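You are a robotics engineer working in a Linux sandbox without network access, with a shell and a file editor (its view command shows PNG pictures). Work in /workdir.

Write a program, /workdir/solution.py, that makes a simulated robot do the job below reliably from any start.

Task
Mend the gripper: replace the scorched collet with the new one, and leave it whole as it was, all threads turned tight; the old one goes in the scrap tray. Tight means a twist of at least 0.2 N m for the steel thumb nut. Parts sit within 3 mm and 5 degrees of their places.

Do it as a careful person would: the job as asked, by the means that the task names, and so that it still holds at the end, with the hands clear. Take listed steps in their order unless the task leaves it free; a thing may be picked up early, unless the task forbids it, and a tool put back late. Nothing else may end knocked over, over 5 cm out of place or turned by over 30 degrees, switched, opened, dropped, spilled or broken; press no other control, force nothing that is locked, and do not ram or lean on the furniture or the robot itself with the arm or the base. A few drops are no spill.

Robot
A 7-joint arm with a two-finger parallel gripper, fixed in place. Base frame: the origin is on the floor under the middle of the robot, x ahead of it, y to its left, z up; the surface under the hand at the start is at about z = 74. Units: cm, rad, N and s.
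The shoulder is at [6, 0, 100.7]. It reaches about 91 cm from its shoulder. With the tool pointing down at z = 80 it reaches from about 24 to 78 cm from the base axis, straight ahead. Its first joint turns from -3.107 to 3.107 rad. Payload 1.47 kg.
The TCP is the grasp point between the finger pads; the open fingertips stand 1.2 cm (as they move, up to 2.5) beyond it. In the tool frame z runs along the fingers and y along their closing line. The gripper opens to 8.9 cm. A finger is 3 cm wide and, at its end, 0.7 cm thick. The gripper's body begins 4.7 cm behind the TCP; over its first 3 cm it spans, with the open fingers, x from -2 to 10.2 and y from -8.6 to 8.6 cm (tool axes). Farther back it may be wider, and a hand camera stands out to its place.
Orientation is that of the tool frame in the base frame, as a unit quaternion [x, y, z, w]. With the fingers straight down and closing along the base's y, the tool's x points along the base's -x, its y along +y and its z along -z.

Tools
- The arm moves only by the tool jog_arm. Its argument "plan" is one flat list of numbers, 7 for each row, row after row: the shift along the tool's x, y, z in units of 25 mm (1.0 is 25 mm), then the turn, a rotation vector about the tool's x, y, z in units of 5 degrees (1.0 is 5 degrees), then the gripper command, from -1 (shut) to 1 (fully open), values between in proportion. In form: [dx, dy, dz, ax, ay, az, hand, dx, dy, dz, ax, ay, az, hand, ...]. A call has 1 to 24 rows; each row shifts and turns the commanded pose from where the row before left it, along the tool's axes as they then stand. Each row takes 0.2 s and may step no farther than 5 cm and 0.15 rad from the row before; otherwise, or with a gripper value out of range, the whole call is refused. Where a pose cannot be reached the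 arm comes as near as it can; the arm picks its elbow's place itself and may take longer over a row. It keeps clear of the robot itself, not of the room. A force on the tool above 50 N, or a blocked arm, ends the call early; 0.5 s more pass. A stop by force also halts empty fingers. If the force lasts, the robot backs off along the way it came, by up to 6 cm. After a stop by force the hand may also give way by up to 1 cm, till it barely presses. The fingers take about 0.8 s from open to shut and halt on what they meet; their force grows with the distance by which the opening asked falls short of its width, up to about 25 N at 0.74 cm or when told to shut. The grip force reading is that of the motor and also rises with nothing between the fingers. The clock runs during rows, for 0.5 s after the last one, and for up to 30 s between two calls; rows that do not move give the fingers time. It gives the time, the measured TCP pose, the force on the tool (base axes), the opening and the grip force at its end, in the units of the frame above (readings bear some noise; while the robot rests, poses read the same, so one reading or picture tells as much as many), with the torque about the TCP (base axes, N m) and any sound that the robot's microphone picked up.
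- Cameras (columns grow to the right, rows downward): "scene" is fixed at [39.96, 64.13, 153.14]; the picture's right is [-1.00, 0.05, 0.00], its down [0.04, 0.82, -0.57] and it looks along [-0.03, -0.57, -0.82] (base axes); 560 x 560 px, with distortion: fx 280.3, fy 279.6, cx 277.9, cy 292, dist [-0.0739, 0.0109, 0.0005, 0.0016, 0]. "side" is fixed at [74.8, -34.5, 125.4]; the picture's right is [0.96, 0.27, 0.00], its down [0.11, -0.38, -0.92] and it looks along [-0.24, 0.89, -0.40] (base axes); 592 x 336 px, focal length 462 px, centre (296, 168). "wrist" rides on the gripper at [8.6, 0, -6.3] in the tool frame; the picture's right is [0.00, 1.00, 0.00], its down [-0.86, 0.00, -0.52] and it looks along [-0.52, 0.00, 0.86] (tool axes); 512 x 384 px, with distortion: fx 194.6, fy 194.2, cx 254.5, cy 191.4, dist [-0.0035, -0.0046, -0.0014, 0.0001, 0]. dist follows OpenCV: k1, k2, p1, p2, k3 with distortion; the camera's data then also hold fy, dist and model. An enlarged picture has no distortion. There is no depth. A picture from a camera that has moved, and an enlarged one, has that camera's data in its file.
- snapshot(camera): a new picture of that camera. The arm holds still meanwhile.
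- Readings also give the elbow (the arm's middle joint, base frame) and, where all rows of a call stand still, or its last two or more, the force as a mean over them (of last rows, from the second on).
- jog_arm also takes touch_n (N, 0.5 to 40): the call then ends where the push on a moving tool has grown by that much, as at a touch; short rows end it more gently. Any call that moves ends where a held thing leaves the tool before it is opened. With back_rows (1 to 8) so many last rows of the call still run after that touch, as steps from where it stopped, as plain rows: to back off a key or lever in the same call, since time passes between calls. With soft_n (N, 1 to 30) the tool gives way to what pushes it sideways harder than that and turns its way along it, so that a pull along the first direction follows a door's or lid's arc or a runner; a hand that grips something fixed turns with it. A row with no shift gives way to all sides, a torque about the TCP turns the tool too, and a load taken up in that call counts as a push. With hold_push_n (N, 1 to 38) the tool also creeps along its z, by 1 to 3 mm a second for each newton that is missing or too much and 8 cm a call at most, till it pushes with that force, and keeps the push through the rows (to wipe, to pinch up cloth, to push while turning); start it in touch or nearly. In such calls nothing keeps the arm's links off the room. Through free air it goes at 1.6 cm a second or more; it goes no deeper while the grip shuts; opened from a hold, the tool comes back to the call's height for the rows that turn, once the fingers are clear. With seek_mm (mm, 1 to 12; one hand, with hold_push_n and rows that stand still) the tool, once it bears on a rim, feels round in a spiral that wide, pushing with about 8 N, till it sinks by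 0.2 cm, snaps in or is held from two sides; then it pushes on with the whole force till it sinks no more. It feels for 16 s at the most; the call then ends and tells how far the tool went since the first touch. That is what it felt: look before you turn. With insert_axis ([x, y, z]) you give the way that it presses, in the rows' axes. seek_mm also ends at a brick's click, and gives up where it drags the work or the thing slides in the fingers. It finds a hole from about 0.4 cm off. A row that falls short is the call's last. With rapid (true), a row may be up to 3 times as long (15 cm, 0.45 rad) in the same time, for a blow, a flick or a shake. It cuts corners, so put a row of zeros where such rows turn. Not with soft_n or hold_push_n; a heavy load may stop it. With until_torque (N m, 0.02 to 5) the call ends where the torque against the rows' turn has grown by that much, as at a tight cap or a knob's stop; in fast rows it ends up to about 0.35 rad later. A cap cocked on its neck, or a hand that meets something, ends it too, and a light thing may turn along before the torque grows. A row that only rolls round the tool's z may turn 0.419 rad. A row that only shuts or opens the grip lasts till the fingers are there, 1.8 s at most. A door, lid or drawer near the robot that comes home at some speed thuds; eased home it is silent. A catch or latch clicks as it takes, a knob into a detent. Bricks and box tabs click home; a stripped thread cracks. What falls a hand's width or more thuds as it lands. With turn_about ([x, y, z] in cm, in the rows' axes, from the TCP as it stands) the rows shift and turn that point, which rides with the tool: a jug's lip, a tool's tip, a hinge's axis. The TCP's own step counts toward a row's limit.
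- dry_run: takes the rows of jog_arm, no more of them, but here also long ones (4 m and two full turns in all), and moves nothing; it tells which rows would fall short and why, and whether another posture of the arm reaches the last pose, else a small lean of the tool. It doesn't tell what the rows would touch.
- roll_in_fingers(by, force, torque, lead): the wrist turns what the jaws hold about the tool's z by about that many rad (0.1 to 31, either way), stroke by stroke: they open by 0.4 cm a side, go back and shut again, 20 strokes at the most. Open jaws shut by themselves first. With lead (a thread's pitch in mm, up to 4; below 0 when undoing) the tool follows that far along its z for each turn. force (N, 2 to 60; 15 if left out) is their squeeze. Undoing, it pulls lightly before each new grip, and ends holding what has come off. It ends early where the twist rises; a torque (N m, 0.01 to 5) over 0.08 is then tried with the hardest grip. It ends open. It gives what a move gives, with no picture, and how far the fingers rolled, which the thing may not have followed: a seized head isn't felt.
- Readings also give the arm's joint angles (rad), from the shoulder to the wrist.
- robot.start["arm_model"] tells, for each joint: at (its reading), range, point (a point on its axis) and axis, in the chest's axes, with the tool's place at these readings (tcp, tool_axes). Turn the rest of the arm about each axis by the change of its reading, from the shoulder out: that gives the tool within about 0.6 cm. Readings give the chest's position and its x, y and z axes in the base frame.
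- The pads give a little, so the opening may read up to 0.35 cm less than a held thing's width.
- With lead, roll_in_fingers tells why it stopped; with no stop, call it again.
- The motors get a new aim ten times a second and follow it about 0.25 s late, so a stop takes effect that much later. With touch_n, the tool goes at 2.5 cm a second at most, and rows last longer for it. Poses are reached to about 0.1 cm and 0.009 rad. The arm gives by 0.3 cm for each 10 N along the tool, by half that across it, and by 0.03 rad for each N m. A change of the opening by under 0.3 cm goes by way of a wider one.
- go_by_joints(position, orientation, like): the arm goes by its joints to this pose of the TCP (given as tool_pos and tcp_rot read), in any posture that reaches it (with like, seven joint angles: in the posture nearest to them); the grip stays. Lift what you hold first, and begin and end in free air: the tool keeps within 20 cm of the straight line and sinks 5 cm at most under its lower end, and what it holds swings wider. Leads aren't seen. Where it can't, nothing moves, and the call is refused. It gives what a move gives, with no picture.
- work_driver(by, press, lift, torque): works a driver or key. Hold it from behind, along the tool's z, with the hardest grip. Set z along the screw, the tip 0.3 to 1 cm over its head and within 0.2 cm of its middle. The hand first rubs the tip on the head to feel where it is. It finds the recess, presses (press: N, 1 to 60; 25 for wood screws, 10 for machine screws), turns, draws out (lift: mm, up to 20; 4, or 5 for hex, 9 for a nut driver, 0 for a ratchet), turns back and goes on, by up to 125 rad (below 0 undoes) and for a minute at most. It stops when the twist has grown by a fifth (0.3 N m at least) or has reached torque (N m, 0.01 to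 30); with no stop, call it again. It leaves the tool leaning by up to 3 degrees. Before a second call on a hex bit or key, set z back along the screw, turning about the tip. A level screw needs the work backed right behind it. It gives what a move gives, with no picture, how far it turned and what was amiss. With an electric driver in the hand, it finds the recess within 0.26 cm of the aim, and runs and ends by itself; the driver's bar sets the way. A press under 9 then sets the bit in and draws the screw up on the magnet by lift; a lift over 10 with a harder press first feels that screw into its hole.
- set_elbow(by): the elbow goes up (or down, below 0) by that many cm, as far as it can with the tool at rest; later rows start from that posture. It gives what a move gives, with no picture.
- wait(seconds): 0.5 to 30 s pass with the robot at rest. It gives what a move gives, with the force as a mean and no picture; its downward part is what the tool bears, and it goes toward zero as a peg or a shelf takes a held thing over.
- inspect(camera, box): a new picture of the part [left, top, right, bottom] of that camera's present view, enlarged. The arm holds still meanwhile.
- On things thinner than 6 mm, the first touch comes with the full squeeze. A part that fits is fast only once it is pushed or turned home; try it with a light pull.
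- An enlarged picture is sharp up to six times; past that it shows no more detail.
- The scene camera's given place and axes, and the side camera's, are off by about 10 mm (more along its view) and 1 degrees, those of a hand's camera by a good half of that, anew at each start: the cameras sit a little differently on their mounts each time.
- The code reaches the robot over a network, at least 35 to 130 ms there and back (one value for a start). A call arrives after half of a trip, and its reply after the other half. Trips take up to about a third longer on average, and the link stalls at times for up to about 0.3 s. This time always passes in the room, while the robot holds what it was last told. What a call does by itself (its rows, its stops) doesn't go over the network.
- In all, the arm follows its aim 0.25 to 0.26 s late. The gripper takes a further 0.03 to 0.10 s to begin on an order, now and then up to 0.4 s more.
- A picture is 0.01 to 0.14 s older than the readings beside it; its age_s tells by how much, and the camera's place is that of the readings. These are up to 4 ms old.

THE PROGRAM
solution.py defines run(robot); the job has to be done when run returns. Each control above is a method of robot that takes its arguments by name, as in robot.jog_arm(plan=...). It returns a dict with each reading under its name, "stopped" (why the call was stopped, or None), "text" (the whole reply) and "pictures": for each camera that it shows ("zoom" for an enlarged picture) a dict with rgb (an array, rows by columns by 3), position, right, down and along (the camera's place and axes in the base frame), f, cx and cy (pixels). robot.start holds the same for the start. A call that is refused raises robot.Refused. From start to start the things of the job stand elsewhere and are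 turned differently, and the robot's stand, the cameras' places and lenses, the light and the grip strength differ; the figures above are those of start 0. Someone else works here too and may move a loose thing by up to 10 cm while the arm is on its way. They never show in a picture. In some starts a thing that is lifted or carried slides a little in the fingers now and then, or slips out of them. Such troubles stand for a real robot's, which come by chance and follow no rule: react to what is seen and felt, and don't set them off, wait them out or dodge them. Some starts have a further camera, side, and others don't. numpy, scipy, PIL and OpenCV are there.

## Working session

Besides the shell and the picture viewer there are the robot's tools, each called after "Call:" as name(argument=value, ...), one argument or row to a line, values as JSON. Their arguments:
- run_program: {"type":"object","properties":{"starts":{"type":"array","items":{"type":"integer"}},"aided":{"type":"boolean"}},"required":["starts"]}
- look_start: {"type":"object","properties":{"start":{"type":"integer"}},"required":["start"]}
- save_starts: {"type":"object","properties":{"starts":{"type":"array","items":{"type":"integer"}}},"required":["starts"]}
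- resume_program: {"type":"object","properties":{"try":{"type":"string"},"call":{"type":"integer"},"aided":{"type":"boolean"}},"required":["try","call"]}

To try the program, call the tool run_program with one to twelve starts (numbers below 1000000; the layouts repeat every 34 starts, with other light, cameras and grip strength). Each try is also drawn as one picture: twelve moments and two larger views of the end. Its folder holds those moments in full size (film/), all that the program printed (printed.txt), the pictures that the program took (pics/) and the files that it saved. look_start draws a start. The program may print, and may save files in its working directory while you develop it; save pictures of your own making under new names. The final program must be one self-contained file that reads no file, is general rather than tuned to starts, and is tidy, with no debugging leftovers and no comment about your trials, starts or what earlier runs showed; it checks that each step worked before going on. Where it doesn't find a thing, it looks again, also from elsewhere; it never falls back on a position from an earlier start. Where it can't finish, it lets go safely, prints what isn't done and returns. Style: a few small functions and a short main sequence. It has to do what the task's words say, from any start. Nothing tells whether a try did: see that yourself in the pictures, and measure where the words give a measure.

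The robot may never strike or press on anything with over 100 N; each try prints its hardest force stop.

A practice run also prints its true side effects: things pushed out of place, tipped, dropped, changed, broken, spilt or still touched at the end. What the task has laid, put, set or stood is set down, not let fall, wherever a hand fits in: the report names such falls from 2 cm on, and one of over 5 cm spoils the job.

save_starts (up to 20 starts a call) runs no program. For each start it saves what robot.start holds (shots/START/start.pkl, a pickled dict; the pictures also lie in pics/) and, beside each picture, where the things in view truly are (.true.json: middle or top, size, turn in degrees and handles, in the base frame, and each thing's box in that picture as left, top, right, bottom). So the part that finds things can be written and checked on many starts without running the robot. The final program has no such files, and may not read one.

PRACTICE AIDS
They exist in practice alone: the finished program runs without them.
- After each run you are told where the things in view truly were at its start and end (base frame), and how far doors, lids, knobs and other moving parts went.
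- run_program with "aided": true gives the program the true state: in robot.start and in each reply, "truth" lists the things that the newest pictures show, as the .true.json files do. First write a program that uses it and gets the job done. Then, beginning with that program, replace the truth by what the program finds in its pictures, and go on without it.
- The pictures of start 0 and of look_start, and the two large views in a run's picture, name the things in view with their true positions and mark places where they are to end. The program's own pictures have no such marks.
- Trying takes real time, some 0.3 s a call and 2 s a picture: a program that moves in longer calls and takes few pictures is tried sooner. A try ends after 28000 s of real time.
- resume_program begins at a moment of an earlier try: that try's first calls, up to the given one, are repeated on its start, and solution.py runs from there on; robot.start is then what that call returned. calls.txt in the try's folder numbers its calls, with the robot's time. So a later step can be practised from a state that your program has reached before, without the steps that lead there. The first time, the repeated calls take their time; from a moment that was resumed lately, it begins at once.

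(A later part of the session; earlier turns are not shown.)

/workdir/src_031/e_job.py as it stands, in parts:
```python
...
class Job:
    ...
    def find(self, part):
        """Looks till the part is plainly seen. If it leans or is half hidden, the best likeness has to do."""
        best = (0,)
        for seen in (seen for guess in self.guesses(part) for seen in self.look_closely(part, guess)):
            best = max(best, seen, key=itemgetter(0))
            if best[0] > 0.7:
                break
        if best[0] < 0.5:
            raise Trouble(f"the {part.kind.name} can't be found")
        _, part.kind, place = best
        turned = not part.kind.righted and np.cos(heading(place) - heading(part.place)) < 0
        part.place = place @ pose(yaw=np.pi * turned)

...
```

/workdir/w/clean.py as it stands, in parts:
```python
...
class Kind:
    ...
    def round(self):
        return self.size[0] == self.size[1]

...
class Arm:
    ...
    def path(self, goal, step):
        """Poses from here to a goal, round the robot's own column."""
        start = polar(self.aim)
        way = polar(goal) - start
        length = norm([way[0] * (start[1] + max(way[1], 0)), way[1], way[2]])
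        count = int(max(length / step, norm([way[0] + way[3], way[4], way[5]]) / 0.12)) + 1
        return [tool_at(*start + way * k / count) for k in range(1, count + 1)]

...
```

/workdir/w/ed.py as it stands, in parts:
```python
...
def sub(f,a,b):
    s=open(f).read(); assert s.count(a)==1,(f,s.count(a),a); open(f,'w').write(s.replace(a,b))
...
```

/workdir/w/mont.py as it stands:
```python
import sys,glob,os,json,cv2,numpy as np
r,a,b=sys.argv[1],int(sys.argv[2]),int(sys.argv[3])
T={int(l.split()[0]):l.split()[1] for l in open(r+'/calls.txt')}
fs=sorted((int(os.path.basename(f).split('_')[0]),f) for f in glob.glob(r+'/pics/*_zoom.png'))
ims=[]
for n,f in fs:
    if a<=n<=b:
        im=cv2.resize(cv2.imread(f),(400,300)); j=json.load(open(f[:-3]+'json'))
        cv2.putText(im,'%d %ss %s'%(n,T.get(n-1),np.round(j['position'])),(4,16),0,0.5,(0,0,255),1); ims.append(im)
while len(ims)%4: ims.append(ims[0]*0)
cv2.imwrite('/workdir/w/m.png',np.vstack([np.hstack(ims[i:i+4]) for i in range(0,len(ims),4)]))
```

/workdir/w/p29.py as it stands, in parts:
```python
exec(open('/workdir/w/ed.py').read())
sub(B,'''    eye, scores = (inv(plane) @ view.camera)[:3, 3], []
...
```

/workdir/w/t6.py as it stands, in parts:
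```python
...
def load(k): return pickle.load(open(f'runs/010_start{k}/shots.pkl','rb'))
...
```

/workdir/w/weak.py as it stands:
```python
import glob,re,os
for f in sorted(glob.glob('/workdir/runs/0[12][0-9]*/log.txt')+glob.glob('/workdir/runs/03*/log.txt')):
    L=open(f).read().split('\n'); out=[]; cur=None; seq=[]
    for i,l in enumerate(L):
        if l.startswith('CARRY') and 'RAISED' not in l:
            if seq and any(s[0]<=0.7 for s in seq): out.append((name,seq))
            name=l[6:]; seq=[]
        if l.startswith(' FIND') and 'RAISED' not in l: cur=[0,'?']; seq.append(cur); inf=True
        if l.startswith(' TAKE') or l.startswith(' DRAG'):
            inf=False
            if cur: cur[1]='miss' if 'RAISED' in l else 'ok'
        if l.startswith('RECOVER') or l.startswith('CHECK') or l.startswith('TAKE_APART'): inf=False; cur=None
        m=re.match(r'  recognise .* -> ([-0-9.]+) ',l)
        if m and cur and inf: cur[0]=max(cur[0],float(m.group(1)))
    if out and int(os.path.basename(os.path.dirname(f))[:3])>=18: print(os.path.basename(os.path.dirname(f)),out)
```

```bash
cd /workdir && sed -i 's/out=\[\]; cur=None; seq=\[\]/out=[]; cur=None; seq=[]; name="survey"; inf=False/' w/weak.py && python3 w/weak.py | cut -c1-330 | tail -40; python3 w/mont.py runs/032_start411 600 622
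```

```text
021_start18 [('survey', [[0, '?'], [0, '?']]), ('585.7 new collet seat', [[0, 'ok'], [0, 'ok']]), ('673.0 keeper plate seat', [[0, 'ok']]), ('726.5 spacer seat', [[0, 'ok']]), ('776.9 spacer seat', [[0, 'ok']]), ('824.6 stripper plate seat', [[0, 'ok']]), ('865.1 thumb nut seat', [[0, 'ok']])]
021_start19 [('survey', [[0, '?'], [0, '?']]), ('613.3 new collet seat', [[0, 'ok']]), ('649.7 keeper plate seat', [[0, 'ok']]), ('689.4 spacer seat', [[0, 'ok']]), ('728.0 spacer seat', [[0, 'ok']]), ('768.3 stripper plate seat', [[0, 'ok']]), ('817.5 thumb nut seat', [[0, 'ok']])]
021_start3 [('survey', [[0, '?'], [0, '?']]), ('604.7 new collet seat', [[0, 'ok']]), ('644.4 keeper plate seat', [[0, 'ok']]), ('688.9 spacer seat', [[0, 'ok']]), ('730.4 spacer seat', [[0, 'miss'], [0, 'ok']]), ('816.5 stripper plate seat', [[0, 'ok']]), ('855.7 thumb nut seat', [[0, 'ok']])]
021_start8 [('survey', [[0, '?'], [0, '?']]), ('574.0 new collet seat', [[0, 'ok'], [0, 'ok']]), ('652.3 keeper plate seat', [[0, 'ok']]), ('695.2 spacer seat', [[0, 'ok']]), ('732.6 spacer seat', [[0, 'ok']]), ('771.6 stripper plate seat', [[0, 'ok']]), ('813.7 thumb nut seat', [[0, 'ok']])]
022_start0 [('survey', [[0, '?'], [0, '?']]), ('552.1 new collet seat', [[0, 'ok'], [0, 'ok']]), ('627.5 keeper plate seat', [[0, 'ok']]), ('671.9 spacer seat', [[0, 'ok']]), ('713.0 spacer seat', [[0, 'miss'], [0, 'ok']]), ('800.1 stripper plate seat', [[0, 'ok']]), ('845.2 thumb nut seat', [[0, 'ok']])]
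022_start10 [('survey', [[0, '?'], [0, '?']]), ('576.4 new collet seat', [[0, 'ok'], [0, 'ok']]), ('654.6 keeper plate seat', [[0, 'ok']]), ('709.7 spacer seat', [[0, 'ok']]), ('762.1 spacer seat', [[0, 'ok']]), ('805.7 stripper plate seat', [[0, 'ok'], [0, 'ok']]), ('886.5 thumb nut seat', [[0, 'ok']])]
022_start12 [('survey', [[0, '?'], [0, '?']]), ('615.8 new collet seat', [[0, 'ok']]), ('657.2 keeper plate seat', [[0, 'ok']]), ('714.8 spacer seat', [[0, 'ok']]), ('758.9 spacer seat', [[0, 'ok']]), ('806.5 stripper plate seat', [[0, 'ok']]), ('859.6 thumb nut seat', [[0, 'ok']])]
022_start15 [('survey', [[0, '?'], [0, '?']]), ('572.0 new collet seat', [[0, 'miss'], [0, 'miss'], [0, 'miss'], [0, 'miss'], [0, 'miss'], [0, 'miss'], [0, 'ok'], [0, 'ok']]), ('879.5 keeper plate seat', [[0, 'ok']]), ('928.5 spacer seat', [[0, 'ok']]), ('974.6 spacer seat', [[0, 'ok']]), ('1021.9 stripper plate seat', [[0, 'ok'
022_start16 [('survey', [[0, '?'], [0, '?']]), ('571.4 new collet seat', [[0, 'ok'], [0, 'ok']]), ('647.5 keeper plate seat', [[0, 'ok']]), ('691.5 spacer seat', [[0, 'miss'], [0, 'ok']]), ('779.4 spacer seat', [[0, 'ok']]), ('836.8 stripper plate seat', [[0, 'ok']]), ('877.5 thumb nut seat', [[0, 'ok']])]
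022_start20 [('survey', [[0, '?'], [0, '?']]), ('557.3 new collet seat', [[0, 'ok']]), ('601.9 keeper plate seat', [[0, 'miss'], [0, 'ok']]), ('681.5 spacer seat', [[0, 'ok']]), ('723.3 spacer seat', [[0, 'ok']]), ('766.2 stripper plate seat', [[0, 'ok']]), ('816.2 thumb nut seat', [[0, 'ok']])]
022_start21 [('survey', [[0, '?'], [0, '?']]), ('576.4 new collet seat', [[0, 'ok']]), ('618.5 keeper plate seat', [[0, 'ok']]), ('668.3 spacer seat', [[0, 'ok']]), ('709.7 spacer seat', [[0, 'ok']]), ('763.5 stripper plate seat', [[0, 'ok']]), ('813.7 thumb nut seat', [[0, 'ok']])]
022_start22 [('survey', [[0, '?'], [0, '?']]), ('497.6 keeper plate park', [[0, 'ok']]), ('604.5 new collet seat', [[0, 'ok']]), ('645.1 keeper plate seat', [[0, 'ok']]), ('698.9 spacer seat', [[0, 'ok']]), ('741.6 spacer seat', [[0, 'ok']]), ('795.1 stripper plate seat', [[0, 'ok']]), ('841.0 thumb nut seat', [[0, 'ok'], [0, 'o
022_start23 [('survey', [[0, '?'], [0, '?']]), ('598.2 new collet seat', [[0, 'ok']]), ('639.8 keeper plate seat', [[0, 'ok']]), ('690.6 spacer seat', [[0, 'ok']]), ('733.4 spacer seat', [[0, 'ok']]), ('770.9 stripper plate seat', [[0, 'miss'], [0, 'ok']]), ('843.3 thumb nut seat', [[0, 'ok']])]
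022_start26 [('survey', [[0, '?'], [0, '?']]), ('564.6 new collet seat', [[0, 'ok'], [0, 'ok']]), ('643.1 keeper plate seat', [[0, 'ok']]), ('692.9 spacer seat', [[0, 'ok']]), ('739.3 spacer seat', [[0, 'ok']]), ('790.6 stripper plate seat', [[0, 'ok']]), ('839.9 thumb nut seat', [[0, 'ok']])]
022_start28 [('survey', [[0, '?'], [0, '?']]), ('555.7 new collet seat', [[0, 'ok'], [0, 'ok']]), ('627.4 keeper plate seat', [[0, 'ok']]), ('672.7 spacer seat', [[0, 'ok']]), ('717.1 spacer seat', [[0, 'ok']]), ('757.5 stripper plate seat', [[0, 'ok']]), ('802.6 thumb nut seat', [[0, 'ok']])]
022_start4 [('survey', [[0, '?'], [0, '?']]), ('550.4 new collet seat', [[0, 'ok']]), ('595.6 keeper plate seat', [[0, 'ok']]), ('650.6 spacer seat', [[0, 'ok']]), ('698.1 spacer seat', [[0, 'ok']]), ('744.3 stripper plate seat', [[0, 'ok']]), ('786.0 thumb nut seat', [[0, 'ok']])]
023_start1 [('survey', [[0, '?'], [0, '?']]), ('380.5 stripper plate park', [[0, 'ok']])]
023_start24 [('survey', [[0, '?'], [0, '?']])]
023_start25 [('survey', [[0, '?'], [0, '?']]), ('428.9 spacer park', [[0, 'miss'], [0, 'ok']]), ('545.4 spacer park', [[0, 'ok'], [0, 'miss']]), ('735.2 scorched collet scrap', [[0, 'ok'], [0, 'ok']]), ('882.0 new collet seat', [[0, 'ok'], [0, 'ok']])]
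023_start27 [('survey', [[0, '?'], [0, '?']])]
023_start29 [('survey', [[0, '?'], [0, '?']])]
023_start30 [('survey', [[0, '?'], [0, '?']]), ('138.9 thumb nut park', [[0, 'ok']]), ('434.8 stripper plate park', [[0, 'ok']]), ('510.5 spacer park', [[0, 'ok']]), ('708.6 new collet seat', [[0, 'ok']]), ('750.3 keeper plate seat', [[0, 'ok'], [0, 'ok']]), ('835.7 spacer seat', [[0, 'ok'], [0, 'ok']]), ('911.9 spacer seat', [[
023_start31 [('survey', [[0, '?'], [0, '?']]), ('133.8 thumb nut park', [[0, 'miss']])]
023_start32 [('survey', [[0, '?'], [0, '?']]), ('296.6 thumb nut park', [[0, 'ok']]), ('628.3 new collet seat', [[0, 'ok'], [0, 'ok']]), ('703.6 keeper plate seat', [[0, 'ok']]), ('752.9 spacer seat', [[0, 'ok'], [0, 'ok']]), ('856.8 spacer seat', [[0, 'ok']]), ('904.7 stripper plate seat', [[0, 'ok'], [0, 'ok']])]
023_start33 [('survey', [[0, '?'], [0, '?']])]
023_start5 [('survey', [[0, '?'], [0, '?']])]
023_start6 [('survey', [[0, '?'], [0, '?']])]
023_start7 [('survey', [[0, '?'], [0, '?']]), ('286.3 thumb nut park', [[0, 'ok']]), ('491.5 spacer park', [[0, 'ok']]), ('630.6 scorched collet scrap', [[0, 'miss'], [0, 'miss'], [0, 'miss'], [0, 'ok'], [0, 'ok']]), ('906.9 new collet seat', [[0, 'ok']]), ('947.5 keeper plate seat', [[0, 'ok']]), ('996.2 spacer seat', [[0, 'ok'
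024_start1 [('survey', [[0, '?'], [0, '?']])]
024_start24 [('survey', [[0, '?'], [0, '?']])]
024_start25 [('survey', [[0, '?'], [0, '?']]), ('143.5 thumb nut park', [[0, 'ok']]), ('331.9 thumb nut park', [[0, 'ok'], [0, 'ok'], [0, 'miss']])]
024_start27 [('survey', [[0, '?'], [0, '?']]), ('482.9 spacer park', [[0, 'miss']]), ('721.7 new collet seat', [[0, 'ok']]), ('767.7 keeper plate seat', [[0, 'ok']]), ('822.7 spacer seat', [[0, 'ok'], [0, 'ok'], [0, 'ok']]), ('980.5 spacer seat', [[0, 'ok'], [0, 'ok']])]
024_start30 [('survey', [[0, '?'], [0, '?']])]
024_start31 [('survey', [[0, '?'], [0, '?']])]
024_start32 [('survey', [[0, '?'], [0, '?']])]
024_start33 [('survey', [[0, '?'], [0, '?']]), ('297.1 thumb nut park', [[0, 'ok']])]
024_start5 [('survey', [[0, '?'], [0, '?']]), ('139.8 thumb nut park', [[0, 'ok']]), ('323.6 thumb nut park', [[0, 'miss']]), ('632.3 spacer park', [[0, 'ok'], [0, 'ok'], [0, 'ok']]), ('926.0 new collet seat', [[0, 'ok'], [0, 'ok'], [0, 'ok'], [0, 'ok']]), ('1155.0 keeper plate seat', [[0, 'miss'], [0, 'ok']]), ('1238.0 spacer s
024_start6 [('survey', [[0, '?'], [0, '?']]), ('138.6 thumb nut park', [[0, 'miss']])]
024_start7 [('survey', [[0, '?'], [0, '?']]), ('306.9 thumb nut park', [[0, 'ok']])]
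025_start25 [('1110.7 new collet seat', [[0.88, 'ok'], [0.57, 'miss'], [0.56, 'ok'], [0.76, 'ok'], [0.87, 'ok'], [0.94, 'ok']])]
```

View /workdir/w/m.png

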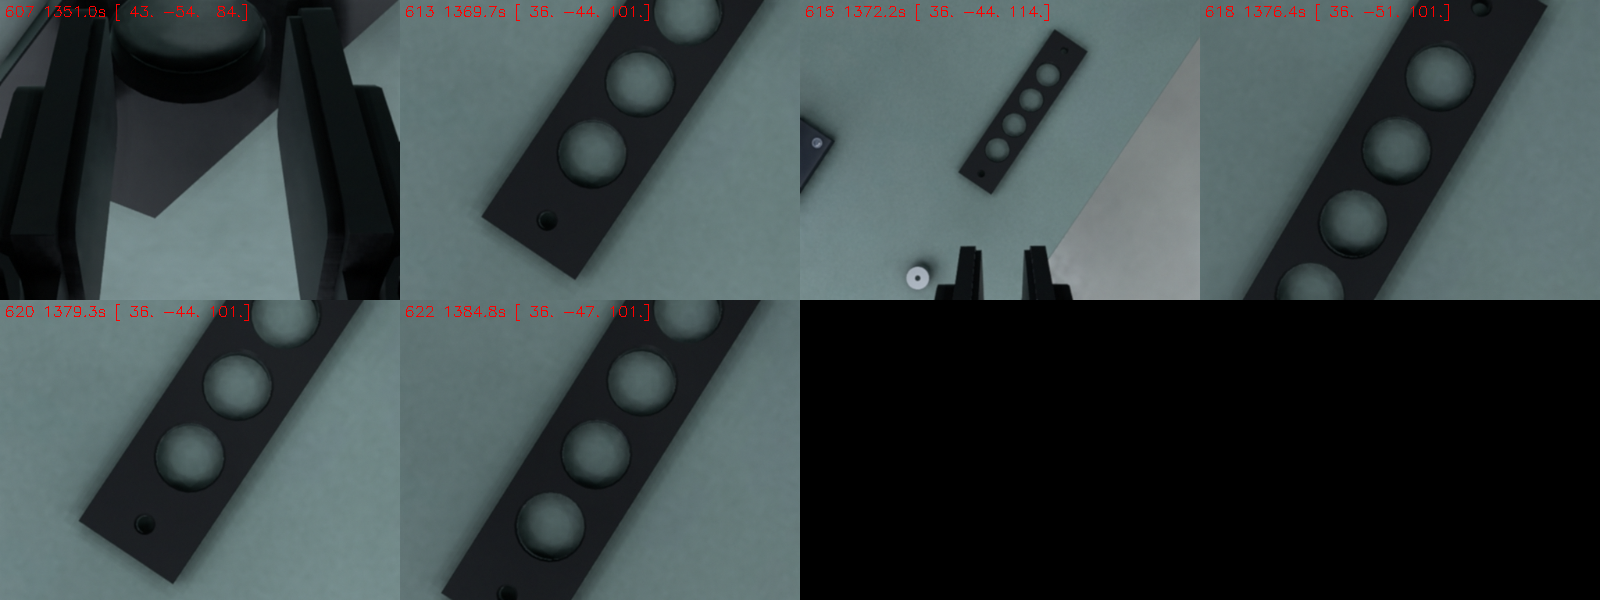

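```bash
cd /workdir && python3 - <<'E'
exec(open('/workdir/w/ed.py').read())
sub(J,'If it leans or is half hidden, the best likeness has to do."""','It may lean or be half hidden, so a poor likeness gets a few tries."""')
sub(J,"if best[0] < 0.5:","if best[0] < (0.5 if len(self.tried) < 4 else 0.7):")
E
./mk.sh clean; awk 'length>120' solution.py; diff src_031/e_job.py src/e_job.py
```

```text
1072 w/clean.py
119c119
<         """Looks till the part is plainly seen. If it leans or is half hidden, the best likeness has to do."""
---
>         """Looks till the part is plainly seen. It may lean or be half hidden, so a poor likeness gets a few tries."""
125c125
<         if best[0] < 0.5:
---
>         if best[0] < (0.5 if len(self.tried) < 4 else 0.7):
```

Call:
run_program(
  starts=[420,421,422,423,424,425,426,427,428,429,430,431],
)

```text
start 420: the program ran to its end; ended at 1346 s after 712 calls; force stops 0; side effects: none; picture: runs/033_start420/film.png
truly, at the start (base frame, cm): collet middle [60.5, -9.6, 81.8], turned -90.0 degrees; new collet middle [43.2, -14.1, 76.0], turned 162.0 degrees; collet middle [60.5, -16.8, 81.8], turned -90.0 degrees; collet middle [60.5, -20.4, 81.8], turned -90.0 degrees; silver keeper plate middle [60.5, -15.0, 80.6], turned -90.0 degrees; black stripper plate middle [60.5, -15.0, 83.4], turned -90.0 degrees; white spacer middle [60.5, -6.2, 82.0], turned -90.0 degrees; steel thumb nut middle [60.5, -6.2, 84.5], turned -90.0 degrees; steel thumb nut middle [60.5, -23.8, 84.5], turned -90.0 degrees; scorched collet middle [60.5, -13.2, 81.8], turned -90.0 degrees; scrap top [52.4, 12.0, 74.4], turned -52.0 degrees; scrap tray middle [52.4, 12.0, 75.5], turned -52.0 degrees
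truly, at the end (base frame, cm): collet middle [60.5, -9.6, 81.8], turned -90.0 degrees; new collet middle [60.5, -13.1, 81.8], turned -87.0 degrees; collet middle [60.5, -16.8, 81.8], turned -90.0 degrees; collet middle [60.5, -20.4, 81.8], turned -90.0 degrees; silver keeper plate middle [60.5, -14.9, 80.6], turned -90.0 degrees; black stripper plate middle [60.5, -15.0, 83.4], turned -90.0 degrees; white spacer middle [60.5, -6.2, 82.0], turned -89.0 degrees; steel thumb nut middle [60.5, -6.2, 84.5], turned -101.0 degrees; steel thumb nut middle [60.5, -23.8, 84.5], turned -166.0 degrees; scorched collet middle [52.5, 12.1, 76.4], turned -166.0 degrees; scrap top [52.4, 12.0, 74.4], turned -52.0 degrees; scrap tray middle [52.4, 12.0, 75.5], turned -52.0 degrees

start 421: the program ran to its end; ended at 1451 s after 714 calls; force stops 0; side effects: none; picture: runs/033_start421/film.png
truly, at the start (base frame, cm): collet middle [60.5, -9.6, 81.8], turned -90.0 degrees; new collet middle [71.0, -37.8, 76.0], turned -165.0 degrees; collet middle [60.5, -16.8, 81.8], turned -90.0 degrees; collet middle [60.5, -20.4, 81.8], turned -90.0 degrees; silver keeper plate middle [60.5, -15.0, 80.6], turned -90.0 degrees; black stripper plate middle [60.5, -15.0, 83.4], turned -90.0 degrees; white spacer middle [60.5, -23.8, 82.0], turned -90.0 degrees; steel thumb nut middle [60.5, -6.2, 84.5], turned -90.0 degrees; steel thumb nut middle [60.5, -23.8, 84.5], turned -90.0 degrees; scorched collet middle [60.5, -13.2, 81.8], turned -90.0 degrees; scrap top [54.9, 9.9, 74.4], turned -66.0 degrees; scrap tray middle [54.9, 9.9, 75.5], turned -66.0 degrees
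truly, at the end (base frame, cm): collet middle [60.5, -9.6, 81.8], turned -90.0 degrees; new collet middle [60.5, -13.2, 81.8], turned -45.0 degrees; collet middle [60.5, -16.8, 81.8], turned -90.0 degrees; collet middle [60.5, -20.4, 81.8], turned -90.0 degrees; silver keeper plate middle [60.5, -15.0, 80.6], turned -90.0 degrees; black stripper plate middle [60.6, -15.0, 83.4], turned -90.0 degrees; white spacer middle [60.5, -6.2, 82.0], turned -90.0 degrees; white spacer middle [60.6, -23.8, 82.0], turned -90.0 degrees; steel thumb nut middle [60.5, -6.2, 84.5], turned -103.0 degrees; steel thumb nut middle [60.5, -23.8, 84.5], turned -152.0 degrees; scorched collet middle [54.9, 9.8, 76.4], turned -168.0 degrees; scrap top [54.9, 9.9, 74.4], turned -66.0 degrees; scrap tray middle [54.9, 9.9, 75.5], turned -66.0 degrees

start 422: the program ran to its end; ended at 1850 s after 580 calls; force stops 0; side effects: none; picture: runs/033_start422/film.png
truly, at the start (base frame, cm): collet middle [60.2, 32.5, 81.8], turned -45.0 degrees; new collet middle [84.3, 13.2, 76.0], turned 47.0 degrees; collet middle [65.3, 27.4, 81.8], turned -45.0 degrees; collet middle [67.8, 24.8, 81.8], turned -45.0 degrees; silver keeper plate middle [64.0, 28.6, 80.6], turned -45.0 degrees; black stripper plate middle [64.0, 28.6, 83.4], turned -45.0 degrees; white spacer middle [70.2, 22.4, 82.0], turned -45.0 degrees; steel thumb nut middle [57.8, 34.9, 84.5], turned -45.0 degrees; steel thumb nut middle [70.2, 22.4, 84.5], turned -45.0 degrees; scorched collet middle [62.7, 29.9, 81.8], turned -45.0 degrees; scrap top [45.3, 42.8, 74.4], turned -82.0 degrees; scrap tray middle [45.3, 42.8, 75.5], turned -82.0 degrees
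truly, at the end (base frame, cm): collet middle [60.2, 32.5, 81.8], turned -45.0 degrees; new collet middle [84.3, 13.2, 76.0], turned 47.0 degrees; collet middle [65.3, 27.4, 81.8], turned -45.0 degrees; collet middle [67.8, 24.8, 81.8], turned -45.0 degrees; silver keeper plate middle [64.0, 28.6, 80.6], turned -45.0 degrees; black stripper plate middle [64.0, 28.6, 83.4], turned -45.0 degrees; white spacer middle [70.2, 22.4, 82.0], turned -45.0 degrees; steel thumb nut middle [57.8, 34.9, 84.5], turned -45.0 degrees; steel thumb nut middle [45.2, 35.7, 75.3], turned 23.0 degrees; scorched collet middle [62.7, 29.9, 81.8], turned -45.0 degrees; scrap top [45.4, 43.5, 74.4], turned -82.0 degrees
Stopped: the thumb nut can't be found. Not done: take apart, change collet, put together, tighten nuts, check.

start 423: the program ran to its end; ended at 1600 s after 774 calls; force stops 0; side effects: none; picture: runs/033_start423/film.png
truly, at the start (base frame, cm): collet middle [53.1, 46.6, 81.8], turned -45.0 degrees; new collet middle [44.1, 33.2, 76.0], turned 82.0 degrees; collet middle [58.2, 41.5, 81.8], turned -45.0 degrees; collet middle [60.7, 39.0, 81.8], turned -45.0 degrees; silver keeper plate middle [56.9, 42.8, 80.6], turned -45.0 degrees; black stripper plate middle [56.9, 42.8, 83.4], turned -45.0 degrees; white spacer middle [50.7, 49.0, 82.0], turned -45.0 degrees; steel thumb nut middle [50.7, 49.0, 84.5], turned -45.0 degrees; steel thumb nut middle [63.1, 36.6, 84.5], turned -45.0 degrees; scorched collet middle [55.6, 44.1, 81.8], turned -45.0 degrees; scrap top [43.9, 60.9, 74.4], turned -51.0 degrees
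truly, at the end (base frame, cm): collet middle [53.1, 46.6, 81.8], turned -45.0 degrees; new collet middle [55.6, 44.1, 81.8], turned -3.0 degrees; collet middle [58.2, 41.5, 81.8], turned -45.0 degrees; collet middle [60.7, 39.0, 81.8], turned -45.0 degrees; silver keeper plate middle [56.9, 42.7, 80.6], turned -45.0 degrees; black stripper plate middle [56.9, 42.8, 83.4], turned -45.0 degrees; white spacer middle [50.7, 49.0, 82.0], turned -25.0 degrees; steel thumb nut middle [50.7, 49.0, 84.5], turned -155.0 degrees; steel thumb nut middle [63.1, 36.6, 84.5], turned -117.0 degrees; scorched collet middle [44.1, 61.1, 76.4], turned 58.0 degrees; scrap top [43.9, 60.9, 74.4], turned -51.0 degrees; scrap tray middle [43.9, 60.9, 75.5], turned -51.0 degrees

start 424: the program ran to its end; ended at 1306 s after 671 calls; force stops 0; side effects: none; picture: runs/033_start424/film.png
truly, at the start (base frame, cm): collet middle [60.5, -14.6, 81.8], turned -90.0 degrees; new collet middle [73.5, -39.1, 76.0], turned 134.0 degrees; collet middle [60.5, -21.8, 81.8], turned -90.0 degrees; collet middle [60.5, -25.4, 81.8], turned -90.0 degrees; silver keeper plate middle [60.5, -20.0, 80.6], turned -90.0 degrees; black stripper plate middle [60.5, -20.0, 83.4], turned -90.0 degrees; white spacer middle [60.5, -28.8, 82.0], turned -90.0 degrees; steel thumb nut middle [60.5, -11.2, 84.5], turned -90.0 degrees; steel thumb nut middle [60.5, -28.8, 84.5], turned -90.0 degrees; scorched collet middle [60.5, -18.2, 81.8], turned -90.0 degrees; scrap top [60.2, 4.7, 74.4], turned -97.0 degrees; scrap tray middle [60.2, 4.7, 75.5], turned -97.0 degrees
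truly, at the end (base frame, cm): collet middle [60.5, -14.6, 81.8], turned -90.0 degrees; new collet middle [60.6, -18.1, 81.8], turned 74.0 degrees; collet middle [60.5, -21.8, 81.8], turned -90.0 degrees; collet middle [60.5, -25.4, 81.8], turned -90.0 degrees; silver keeper plate middle [60.5, -20.0, 80.6], turned -90.0 degrees; black stripper plate middle [60.5, -20.0, 83.4], turned -90.0 degrees; white spacer middle [60.5, -11.1, 82.0], turned -90.0 degrees; white spacer middle [60.5, -28.8, 82.0], turned -90.0 degrees; steel thumb nut middle [60.5, -11.2, 84.5], turned -90.0 degrees; steel thumb nut middle [60.5, -28.8, 84.5], turned -165.0 degrees; scorched collet middle [60.4, 4.8, 76.4], turned 5.0 degrees; scrap top [60.2, 4.7, 74.4], turned -97.0 degrees; scrap tray middle [60.2, 4.7, 75.5], turned -97.0 degrees; leaflet middle [89.7, -17.9, 87.3], turned -94.0 degrees

start 425: the program ran to its end; ended at 1295 s after 681 calls; force stops 0; side effects: none; picture: runs/033_start425/film.png
truly, at the start (base frame, cm): collet middle [60.5, -9.6, 81.8], turned -90.0 degrees; new collet middle [71.0, -37.5, 76.0], turned 162.0 degrees; collet middle [60.5, -16.8, 81.8], turned -90.0 degrees; collet middle [60.5, -20.4, 81.8], turned -90.0 degrees; silver keeper plate middle [60.5, -15.0, 80.6], turned -90.0 degrees; black stripper plate middle [60.5, -15.0, 83.4], turned -90.0 degrees; white spacer middle [60.5, -6.2, 82.0], turned -90.0 degrees; white spacer middle [60.5, -23.8, 82.0], turned -90.0 degrees; steel thumb nut middle [60.5, -6.2, 84.5], turned -90.0 degrees; steel thumb nut middle [60.5, -23.8, 84.5], turned -90.0 degrees; scorched collet middle [60.5, -13.2, 81.8], turned -90.0 degrees; scrap top [63.0, 12.9, 74.4],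 turned -54.0 degrees
truly, at the end (base frame, cm): collet middle [60.5, -9.6, 81.8], turned -90.0 degrees; new collet middle [60.6, -13.2, 81.8], turned -77.0 degrees; collet middle [60.5, -16.8, 81.8], turned -90.0 degrees; collet middle [60.5, -20.4, 81.8], turned -90.0 degrees; silver keeper plate middle [60.6, -15.0, 80.6], turned -90.0 degrees; black stripper plate middle [60.6, -15.0, 83.4], turned -90.0 degrees; white spacer middle [60.6, -6.2, 82.0], turned -90.0 degrees; white spacer middle [60.5, -23.8, 82.0], turned -90.0 degrees; steel thumb nut middle [60.5, -6.2, 84.5], turned -92.0 degrees; steel thumb nut middle [60.5, -23.8, 84.5], turned -146.0 degrees; scorched collet middle [62.9, 13.0, 76.4], turned -167.0 degrees; scrap top [63.0, 12.9, 74.4], turned -54.0 degrees; scrap tray middle [63.0, 12.9, 75.5], turned -54.0 degrees

start 426: the program ran to its end; ended at 1392 s after 708 calls; force stops 0; side effects: none; picture: runs/033_start426/film.png
truly, at the start (base frame, cm): collet middle [56.6, 36.0, 81.8], turned -45.0 degrees; new collet middle [84.2, 23.1, 76.0], turned 138.0 degrees; collet middle [61.7, 30.9, 81.8], turned -45.0 degrees; collet middle [64.3, 28.4, 81.8], turned -45.0 degrees; silver keeper plate middle [60.5, 32.2, 80.6], turned -45.0 degrees; black stripper plate middle [60.5, 32.2, 83.4], turned -45.0 degrees; white spacer middle [66.7, 26.0, 82.0], turned -45.0 degrees; steel thumb nut middle [54.2, 38.4, 84.5], turned -45.0 degrees; steel thumb nut middle [66.7, 26.0, 84.5], turned -45.0 degrees; scorched collet middle [59.2, 33.4, 81.8], turned -45.0 degrees; scrap top [46.9, 56.8, 74.4], turned -53.0 degrees
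truly, at the end (base frame, cm): collet middle [56.6, 36.0, 81.8], turned -45.0 degrees; new collet middle [59.2, 33.5, 81.8], turned -138.0 degrees; collet middle [61.7, 30.9, 81.8], turned -45.0 degrees; collet middle [64.3, 28.4, 81.8], turned -45.0 degrees; silver keeper plate middle [60.5, 32.2, 80.6], turned -45.0 degrees; black stripper plate middle [60.5, 32.1, 83.4], turned -45.0 degrees; white spacer middle [54.3, 38.4, 82.0], turned -44.0 degrees; white spacer middle [66.7, 26.0, 82.0], turned -24.0 degrees; steel thumb nut middle [54.2, 38.4, 84.5], turned -49.0 degrees; steel thumb nut middle [66.7, 25.9, 84.5], turned -134.0 degrees; scorched collet middle [46.2, 56.2, 76.4], turned -126.0 degrees; scrap top [46.9, 56.8, 74.4], turned -53.0 degrees; scrap tray middle [46.9, 56.8, 75.5], turned -53.0 degrees

start 427: the program ran to its end; ended at 1268 s after 648 calls; force stops 0; side effects: none; picture: runs/033_start427/film.png
truly, at the start (base frame, cm): collet middle [19.6, 60.5, 81.8], turned 0.0 degrees; new collet middle [45.0, 53.2, 76.0], turned 135.0 degrees; collet middle [26.8, 60.5, 81.8], turned 0.0 degrees; collet middle [30.4, 60.5, 81.8], turned 0.0 degrees; silver keeper plate middle [25.0, 60.5, 80.6], turned 0.0 degrees; black stripper plate middle [25.0, 60.5, 83.4], turned 0.0 degrees; white spacer middle [16.2, 60.5, 82.0], turned 0.0 degrees; steel thumb nut middle [16.2, 60.5, 84.5], turned 0.0 degrees; steel thumb nut middle [33.8, 60.5, 84.5], turned 0.0 degrees; scorched collet middle [23.2, 60.5, 81.8], turned 0.0 degrees; scrap top [1.9, 61.0, 74.4], turned -1.0 degrees
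truly, at the end (base frame, cm): collet middle [19.6, 60.5, 81.8], turned 0.0 degrees; new collet middle [23.3, 60.5, 81.8], turned 81.0 degrees; collet middle [26.8, 60.5, 81.8], turned 0.0 degrees; collet middle [30.4, 60.5, 81.8], turned 0.0 degrees; silver keeper plate middle [25.1, 60.5, 80.6], turned 0.0 degrees; black stripper plate middle [25.1, 60.6, 83.4], turned 0.0 degrees; white spacer middle [16.2, 60.5, 82.0], turned 0.0 degrees; steel thumb nut middle [16.2, 60.5, 84.5], turned -10.0 degrees; steel thumb nut middle [33.8, 60.5, 84.5], turned -95.0 degrees; scorched collet middle [1.9, 61.3, 76.4], turned 94.0 degrees; scrap top [1.9, 61.0, 74.4], turned -1.0 degrees; scrap tray middle [1.9, 61.0, 75.5], turned -1.0 degrees

start 428: the program ran to its end; ended at 1450 s after 761 calls; force stops 0; side effects: none; picture: runs/033_start428/film.png
truly, at the start (base frame, cm): collet middle [60.5, -9.6, 81.8], turned -90.0 degrees; new collet middle [71.6, -12.2, 76.0], turned 85.0 degrees; collet middle [60.5, -16.8, 81.8], turned -90.0 degrees; collet middle [60.5, -20.4, 81.8], turned -90.0 degrees; silver keeper plate middle [60.5, -15.0, 80.6], turned -90.0 degrees; black stripper plate middle [60.5, -15.0, 83.4], turned -90.0 degrees; white spacer middle [60.5, -6.2, 82.0], turned -90.0 degrees; steel thumb nut middle [60.5, -6.2, 84.5], turned -90.0 degrees; steel thumb nut middle [60.5, -23.8, 84.5], turned -90.0 degrees; scorched collet middle [60.5, -13.2, 81.8], turned -90.0 degrees; scrap top [55.2, 9.3, 74.4], turned -83.0 degrees
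truly, at the end (base frame, cm): collet middle [60.5, -9.6, 81.8], turned -90.0 degrees; new collet middle [60.5, -13.1, 81.8], turned 20.0 degrees; collet middle [60.5, -16.8, 81.8], turned -90.0 degrees; collet middle [60.5, -20.4, 81.8], turned -90.0 degrees; silver keeper plate middle [60.6, -15.0, 80.6], turned -90.0 degrees; black stripper plate middle [60.6, -15.0, 83.4], turned -90.0 degrees; white spacer middle [60.5, -6.2, 82.0], turned 121.0 degrees; steel thumb nut middle [60.5, -6.2, 84.5], turned -93.0 degrees; steel thumb nut middle [60.5, -23.8, 84.5], turned -161.0 degrees; scorched collet middle [55.2, 9.5, 76.4], turned 11.0 degrees; scrap top [55.2, 9.3, 74.4], turned -83.0 degrees; scrap tray middle [55.2, 9.3, 75.5], turned -83.0 degrees; leaflet middle [90.3, -9.7, 87.3], turned -85.0 degrees

start 429: the program ran to its end; ended at 1353 s after 687 calls; force stops 0; side effects: none; picture: runs/033_start429/film.png
truly, at the start (base frame, cm): collet middle [24.6, 60.5, 81.8], turned 0.0 degrees; new collet middle [37.0, 45.0, 76.0], turned 176.0 degrees; collet middle [31.8, 60.5, 81.8], turned 0.0 degrees; collet middle [35.4, 60.5, 81.8], turned 0.0 degrees; silver keeper plate middle [30.0, 60.5, 80.6], turned 0.0 degrees; black stripper plate middle [30.0, 60.5, 83.4], turned 0.0 degrees; white spacer middle [21.2, 60.5, 82.0], turned 0.0 degrees; white spacer middle [38.8, 60.5, 82.0], turned 0.0 degrees; steel thumb nut middle [21.2, 60.5, 84.5], turned 0.0 degrees; steel thumb nut middle [38.8, 60.5, 84.5], turned 0.0 degrees; scorched collet middle [28.2, 60.5, 81.8], turned 0.0 degrees; scrap top [7.9, 69.6, 74.4], turned -20.0 degrees; scrap tray middle [7.9, 69.6, 75.5], turned -20.0 degrees
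truly, at the end (base frame, cm): collet middle [24.6, 60.5, 81.8], turned 0.0 degrees; new collet middle [28.2, 60.5, 81.8], turned 120.0 degrees; collet middle [31.8, 60.5, 81.8], turned 0.0 degrees; collet middle [35.4, 60.5, 81.8], turned 0.0 degrees; silver keeper plate middle [30.0, 60.5, 80.6], turned 0.0 degrees; black stripper plate middle [30.1, 60.6, 83.4], turned 0.0 degrees; white spacer middle [21.2, 60.5, 82.0], turned 0.0 degrees; white spacer middle [38.9, 60.5, 82.0], turned 0.0 degrees; steel thumb nut middle [21.2, 60.5, 84.5], turned -15.0 degrees; steel thumb nut middle [38.8, 60.5, 84.5], turned -69.0 degrees; scorched collet middle [7.5, 68.6, 76.4], turned 88.0 degrees; scrap top [7.9, 69.6, 74.4], turned -20.0 degrees; scrap tray middle [7.9, 69.6, 75.5], turned -20.0 degrees

start 430: the program ran to its end; ended at 1419 s after 728 calls; force stops 0; side effects: none; picture: runs/033_start430/film.png
truly, at the start (base frame, cm): collet middle [60.2, 39.5, 81.8], turned -45.0 degrees; new collet middle [55.7, 29.8, 76.0], turned 82.0 degrees; collet middle [65.3, 34.4, 81.8], turned -45.0 degrees; collet middle [67.8, 31.9, 81.8], turned -45.0 degrees; silver keeper plate middle [64.0, 35.7, 80.6], turned -45.0 degrees; black stripper plate middle [64.0, 35.7, 83.4], turned -45.0 degrees; white spacer middle [57.8, 41.9, 82.0], turned -45.0 degrees; white spacer middle [70.2, 29.5, 82.0], turned -45.0 degrees; steel thumb nut middle [57.8, 41.9, 84.5], turned -45.0 degrees; steel thumb nut middle [70.2, 29.5, 84.5], turned -45.0 degrees; scorched collet middle [62.7, 37.0, 81.8], turned -45.0 degrees; scrap top [42.8, 54.5, 74.4], turned -46.0 degrees
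truly, at the end (base frame, cm): collet middle [60.2, 39.5, 81.8], turned -45.0 degrees; new collet middle [62.7, 37.0, 81.8], turned 131.0 degrees; collet middle [65.3, 34.4, 81.8], turned -45.0 degrees; collet middle [67.8, 31.9, 81.8], turned -45.0 degrees; silver keeper plate middle [64.0, 35.7, 80.6], turned -45.0 degrees; black stripper plate middle [64.0, 35.7, 83.4], turned -45.0 degrees; white spacer middle [57.8, 41.9, 82.0], turned -23.0 degrees; white spacer middle [70.2, 29.5, 82.0], turned -45.0 degrees; steel thumb nut middle [57.8, 41.9, 84.5], turned -51.0 degrees; steel thumb nut middle [70.2, 29.5, 84.5], turned -126.0 degrees; scorched collet middle [42.7, 54.5, 76.4], turned 55.0 degrees; scrap top [42.8, 54.5, 74.4], turned -46.0 degrees; scrap tray middle [42.8, 54.5, 75.5], turned -46.0 degrees

start 431: the program ran to its end; ended at 1444 s after 759 calls; force stops 0; side effects: none; picture: runs/033_start431/film.png
truly, at the start (base frame, cm): collet middle [60.5, -14.6, 81.8], turned -90.0 degrees; new collet middle [44.1, -24.2, 76.0], turned 23.0 degrees; collet middle [60.5, -21.8, 81.8], turned -90.0 degrees; collet middle [60.5, -25.4, 81.8], turned -90.0 degrees; silver keeper plate middle [60.5, -20.0, 80.6], turned -90.0 degrees; black stripper plate middle [60.5, -20.0, 83.4], turned -90.0 degrees; white spacer middle [60.5, -11.2, 82.0], turned -90.0 degrees; white spacer middle [60.5, -28.8, 82.0], turned -90.0 degrees; steel thumb nut middle [60.5, -11.2, 84.5], turned -90.0 degrees; steel thumb nut middle [60.5, -28.8, 84.5], turned -90.0 degrees; scorched collet middle [60.5, -18.2, 81.8], turned -90.0 degrees; scrap top [60.3, 3.7, 74.4], turned -83.0 degrees
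truly, at the end (base frame, cm): collet middle [60.5, -14.6, 81.8], turned -90.0 degrees; new collet middle [60.5, -18.3, 81.8], turned -35.0 degrees; collet middle [60.5, -21.8, 81.8], turned -90.0 degrees; collet middle [60.5, -25.4, 81.8], turned -90.0 degrees; silver keeper plate middle [60.6, -20.0, 80.6], turned -90.0 degrees; black stripper plate middle [60.5, -19.9, 83.4], turned -90.0 degrees; white spacer middle [60.5, -11.2, 82.0], turned -67.0 degrees; white spacer middle [60.5, -28.8, 82.0], turned -8.0 degrees; steel thumb nut middle [60.5, -11.2, 84.5], turned -87.0 degrees; steel thumb nut middle [60.5, -28.8, 84.5], turned -180.0 degrees; scorched collet middle [60.3, 3.7, 76.4], turned 4.0 degrees; scrap top [60.3, 3.7, 74.4], turned -83.0 degrees; scrap tray middle [60.3, 3.7, 75.5], turned -83.0 degrees
```

```bash
cd /workdir; ls runs/033_start422/pics | grep zoom.png | sort -n | tr '\n' ' ' | sed 's/_zoom.png//g'; python3 - <<'E'
import glob,json,os,numpy as np
r='/workdir/runs/033_start422'
for n,f in sorted((int(os.path.basename(f).split('_')[0]),f) for f in glob.glob(r+'/pics/*_zoom.json')):
    j=json.load(open(f))
    if n<200: print(n,np.round(j['position']),end='; ')
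E
python3 w/mont.py runs/033_start422 85 175
```

```text
006 009 011 014 016 019 023 026 028 032 038 045 052 056 064 066 068 071 074 138 180 182 185 187 193 195 197 200 202 205 207 209 211 213 216 218 220 222 224 227 229 231 234 236 238 240 242 245 247 249 251 253 256 258 260 262 274 276 279 285 287 289 291 293 296 298 300 302 304 306 309 311 313 315 317 319 321 324 326 328 330 332 334 337 339 341 343 345 347 349 351 354 356 358 360 369 371 374 376 382 384 386 388 390 393 395 397 399 401 403 405 407 410 412 414 416 418 420 422 424 426 429 431 433 435 437 439 441 443 446 448 459 461 463 465 468 470 472 474 476 478 480 482 484 486 489 491 493 495 497 499 501 503 509 511 514 516 518 520 522 524 526 528 531 533 535 537 548 559 561 564 566 568 570 572 574 576 578 580 582 584 587 589 591 593 595 597 599 601 603 605 607 609 611 613 620 622 624 626 628 630 632 634 6 [ 60.  17. 114.]; 9 [ 61.  27. 108.]; 11 [ 61.  27. 103.]; 14 [ 68.  20. 103.]; 16 [ 56.  40. 102.]; 19 [ 57.  30. 102.]; 23 [ 58.  36. 103.]; 26 [ 72.  17. 102.]; 28 [ 62.  22. 102.]; 32 [63. 28. 94.]; 38 [53. 42. 94.]; 45 [73. 14. 94.]; 52 [67. 30. 94.]; 56 [ 36.  31. 114.]; 64 [ 66.   3. 114.]; 66 [ 61.  27. 114.]; 68 [ 61.  27. 106.]; 71 [ 75.  12. 101.]; 74 [ 43.  40. 101.]; 138 [ 67.  21. 101.]; 180 [ 46.  32. 101.]; 182 [ 46.  32. 114.]; 185 [ 56.  36. 101.]; 187 [ 42.  33. 101.]; 193 [ 50.  31. 101.]; 195 [ 35.  27. 101.]; 197 [ 44.  34. 114.]; 
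```

View /workdir/w/m.png

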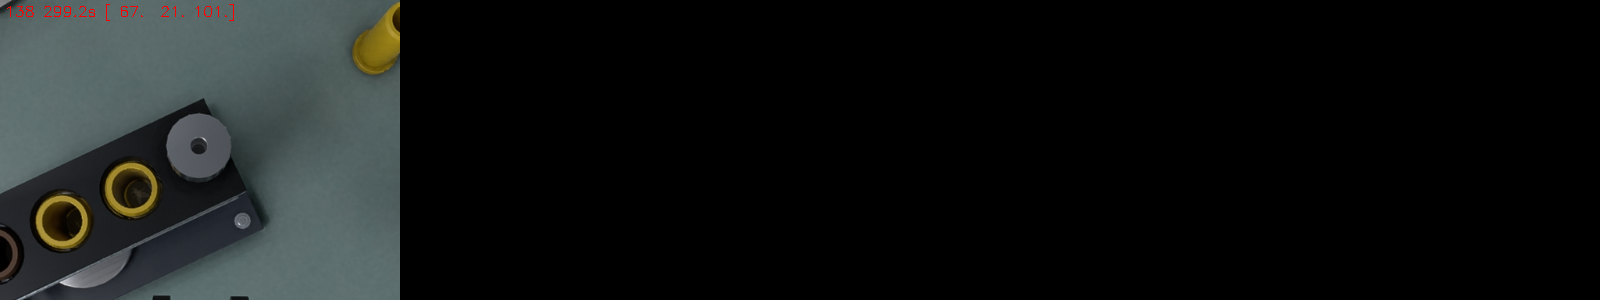

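```bash
cd /workdir && python3 w/mont.py runs/033_start422 176 211; cp w/m.png w/m1.png;  python3 w/mont.py runs/033_start422 262 289
```

```text
(no output)
```

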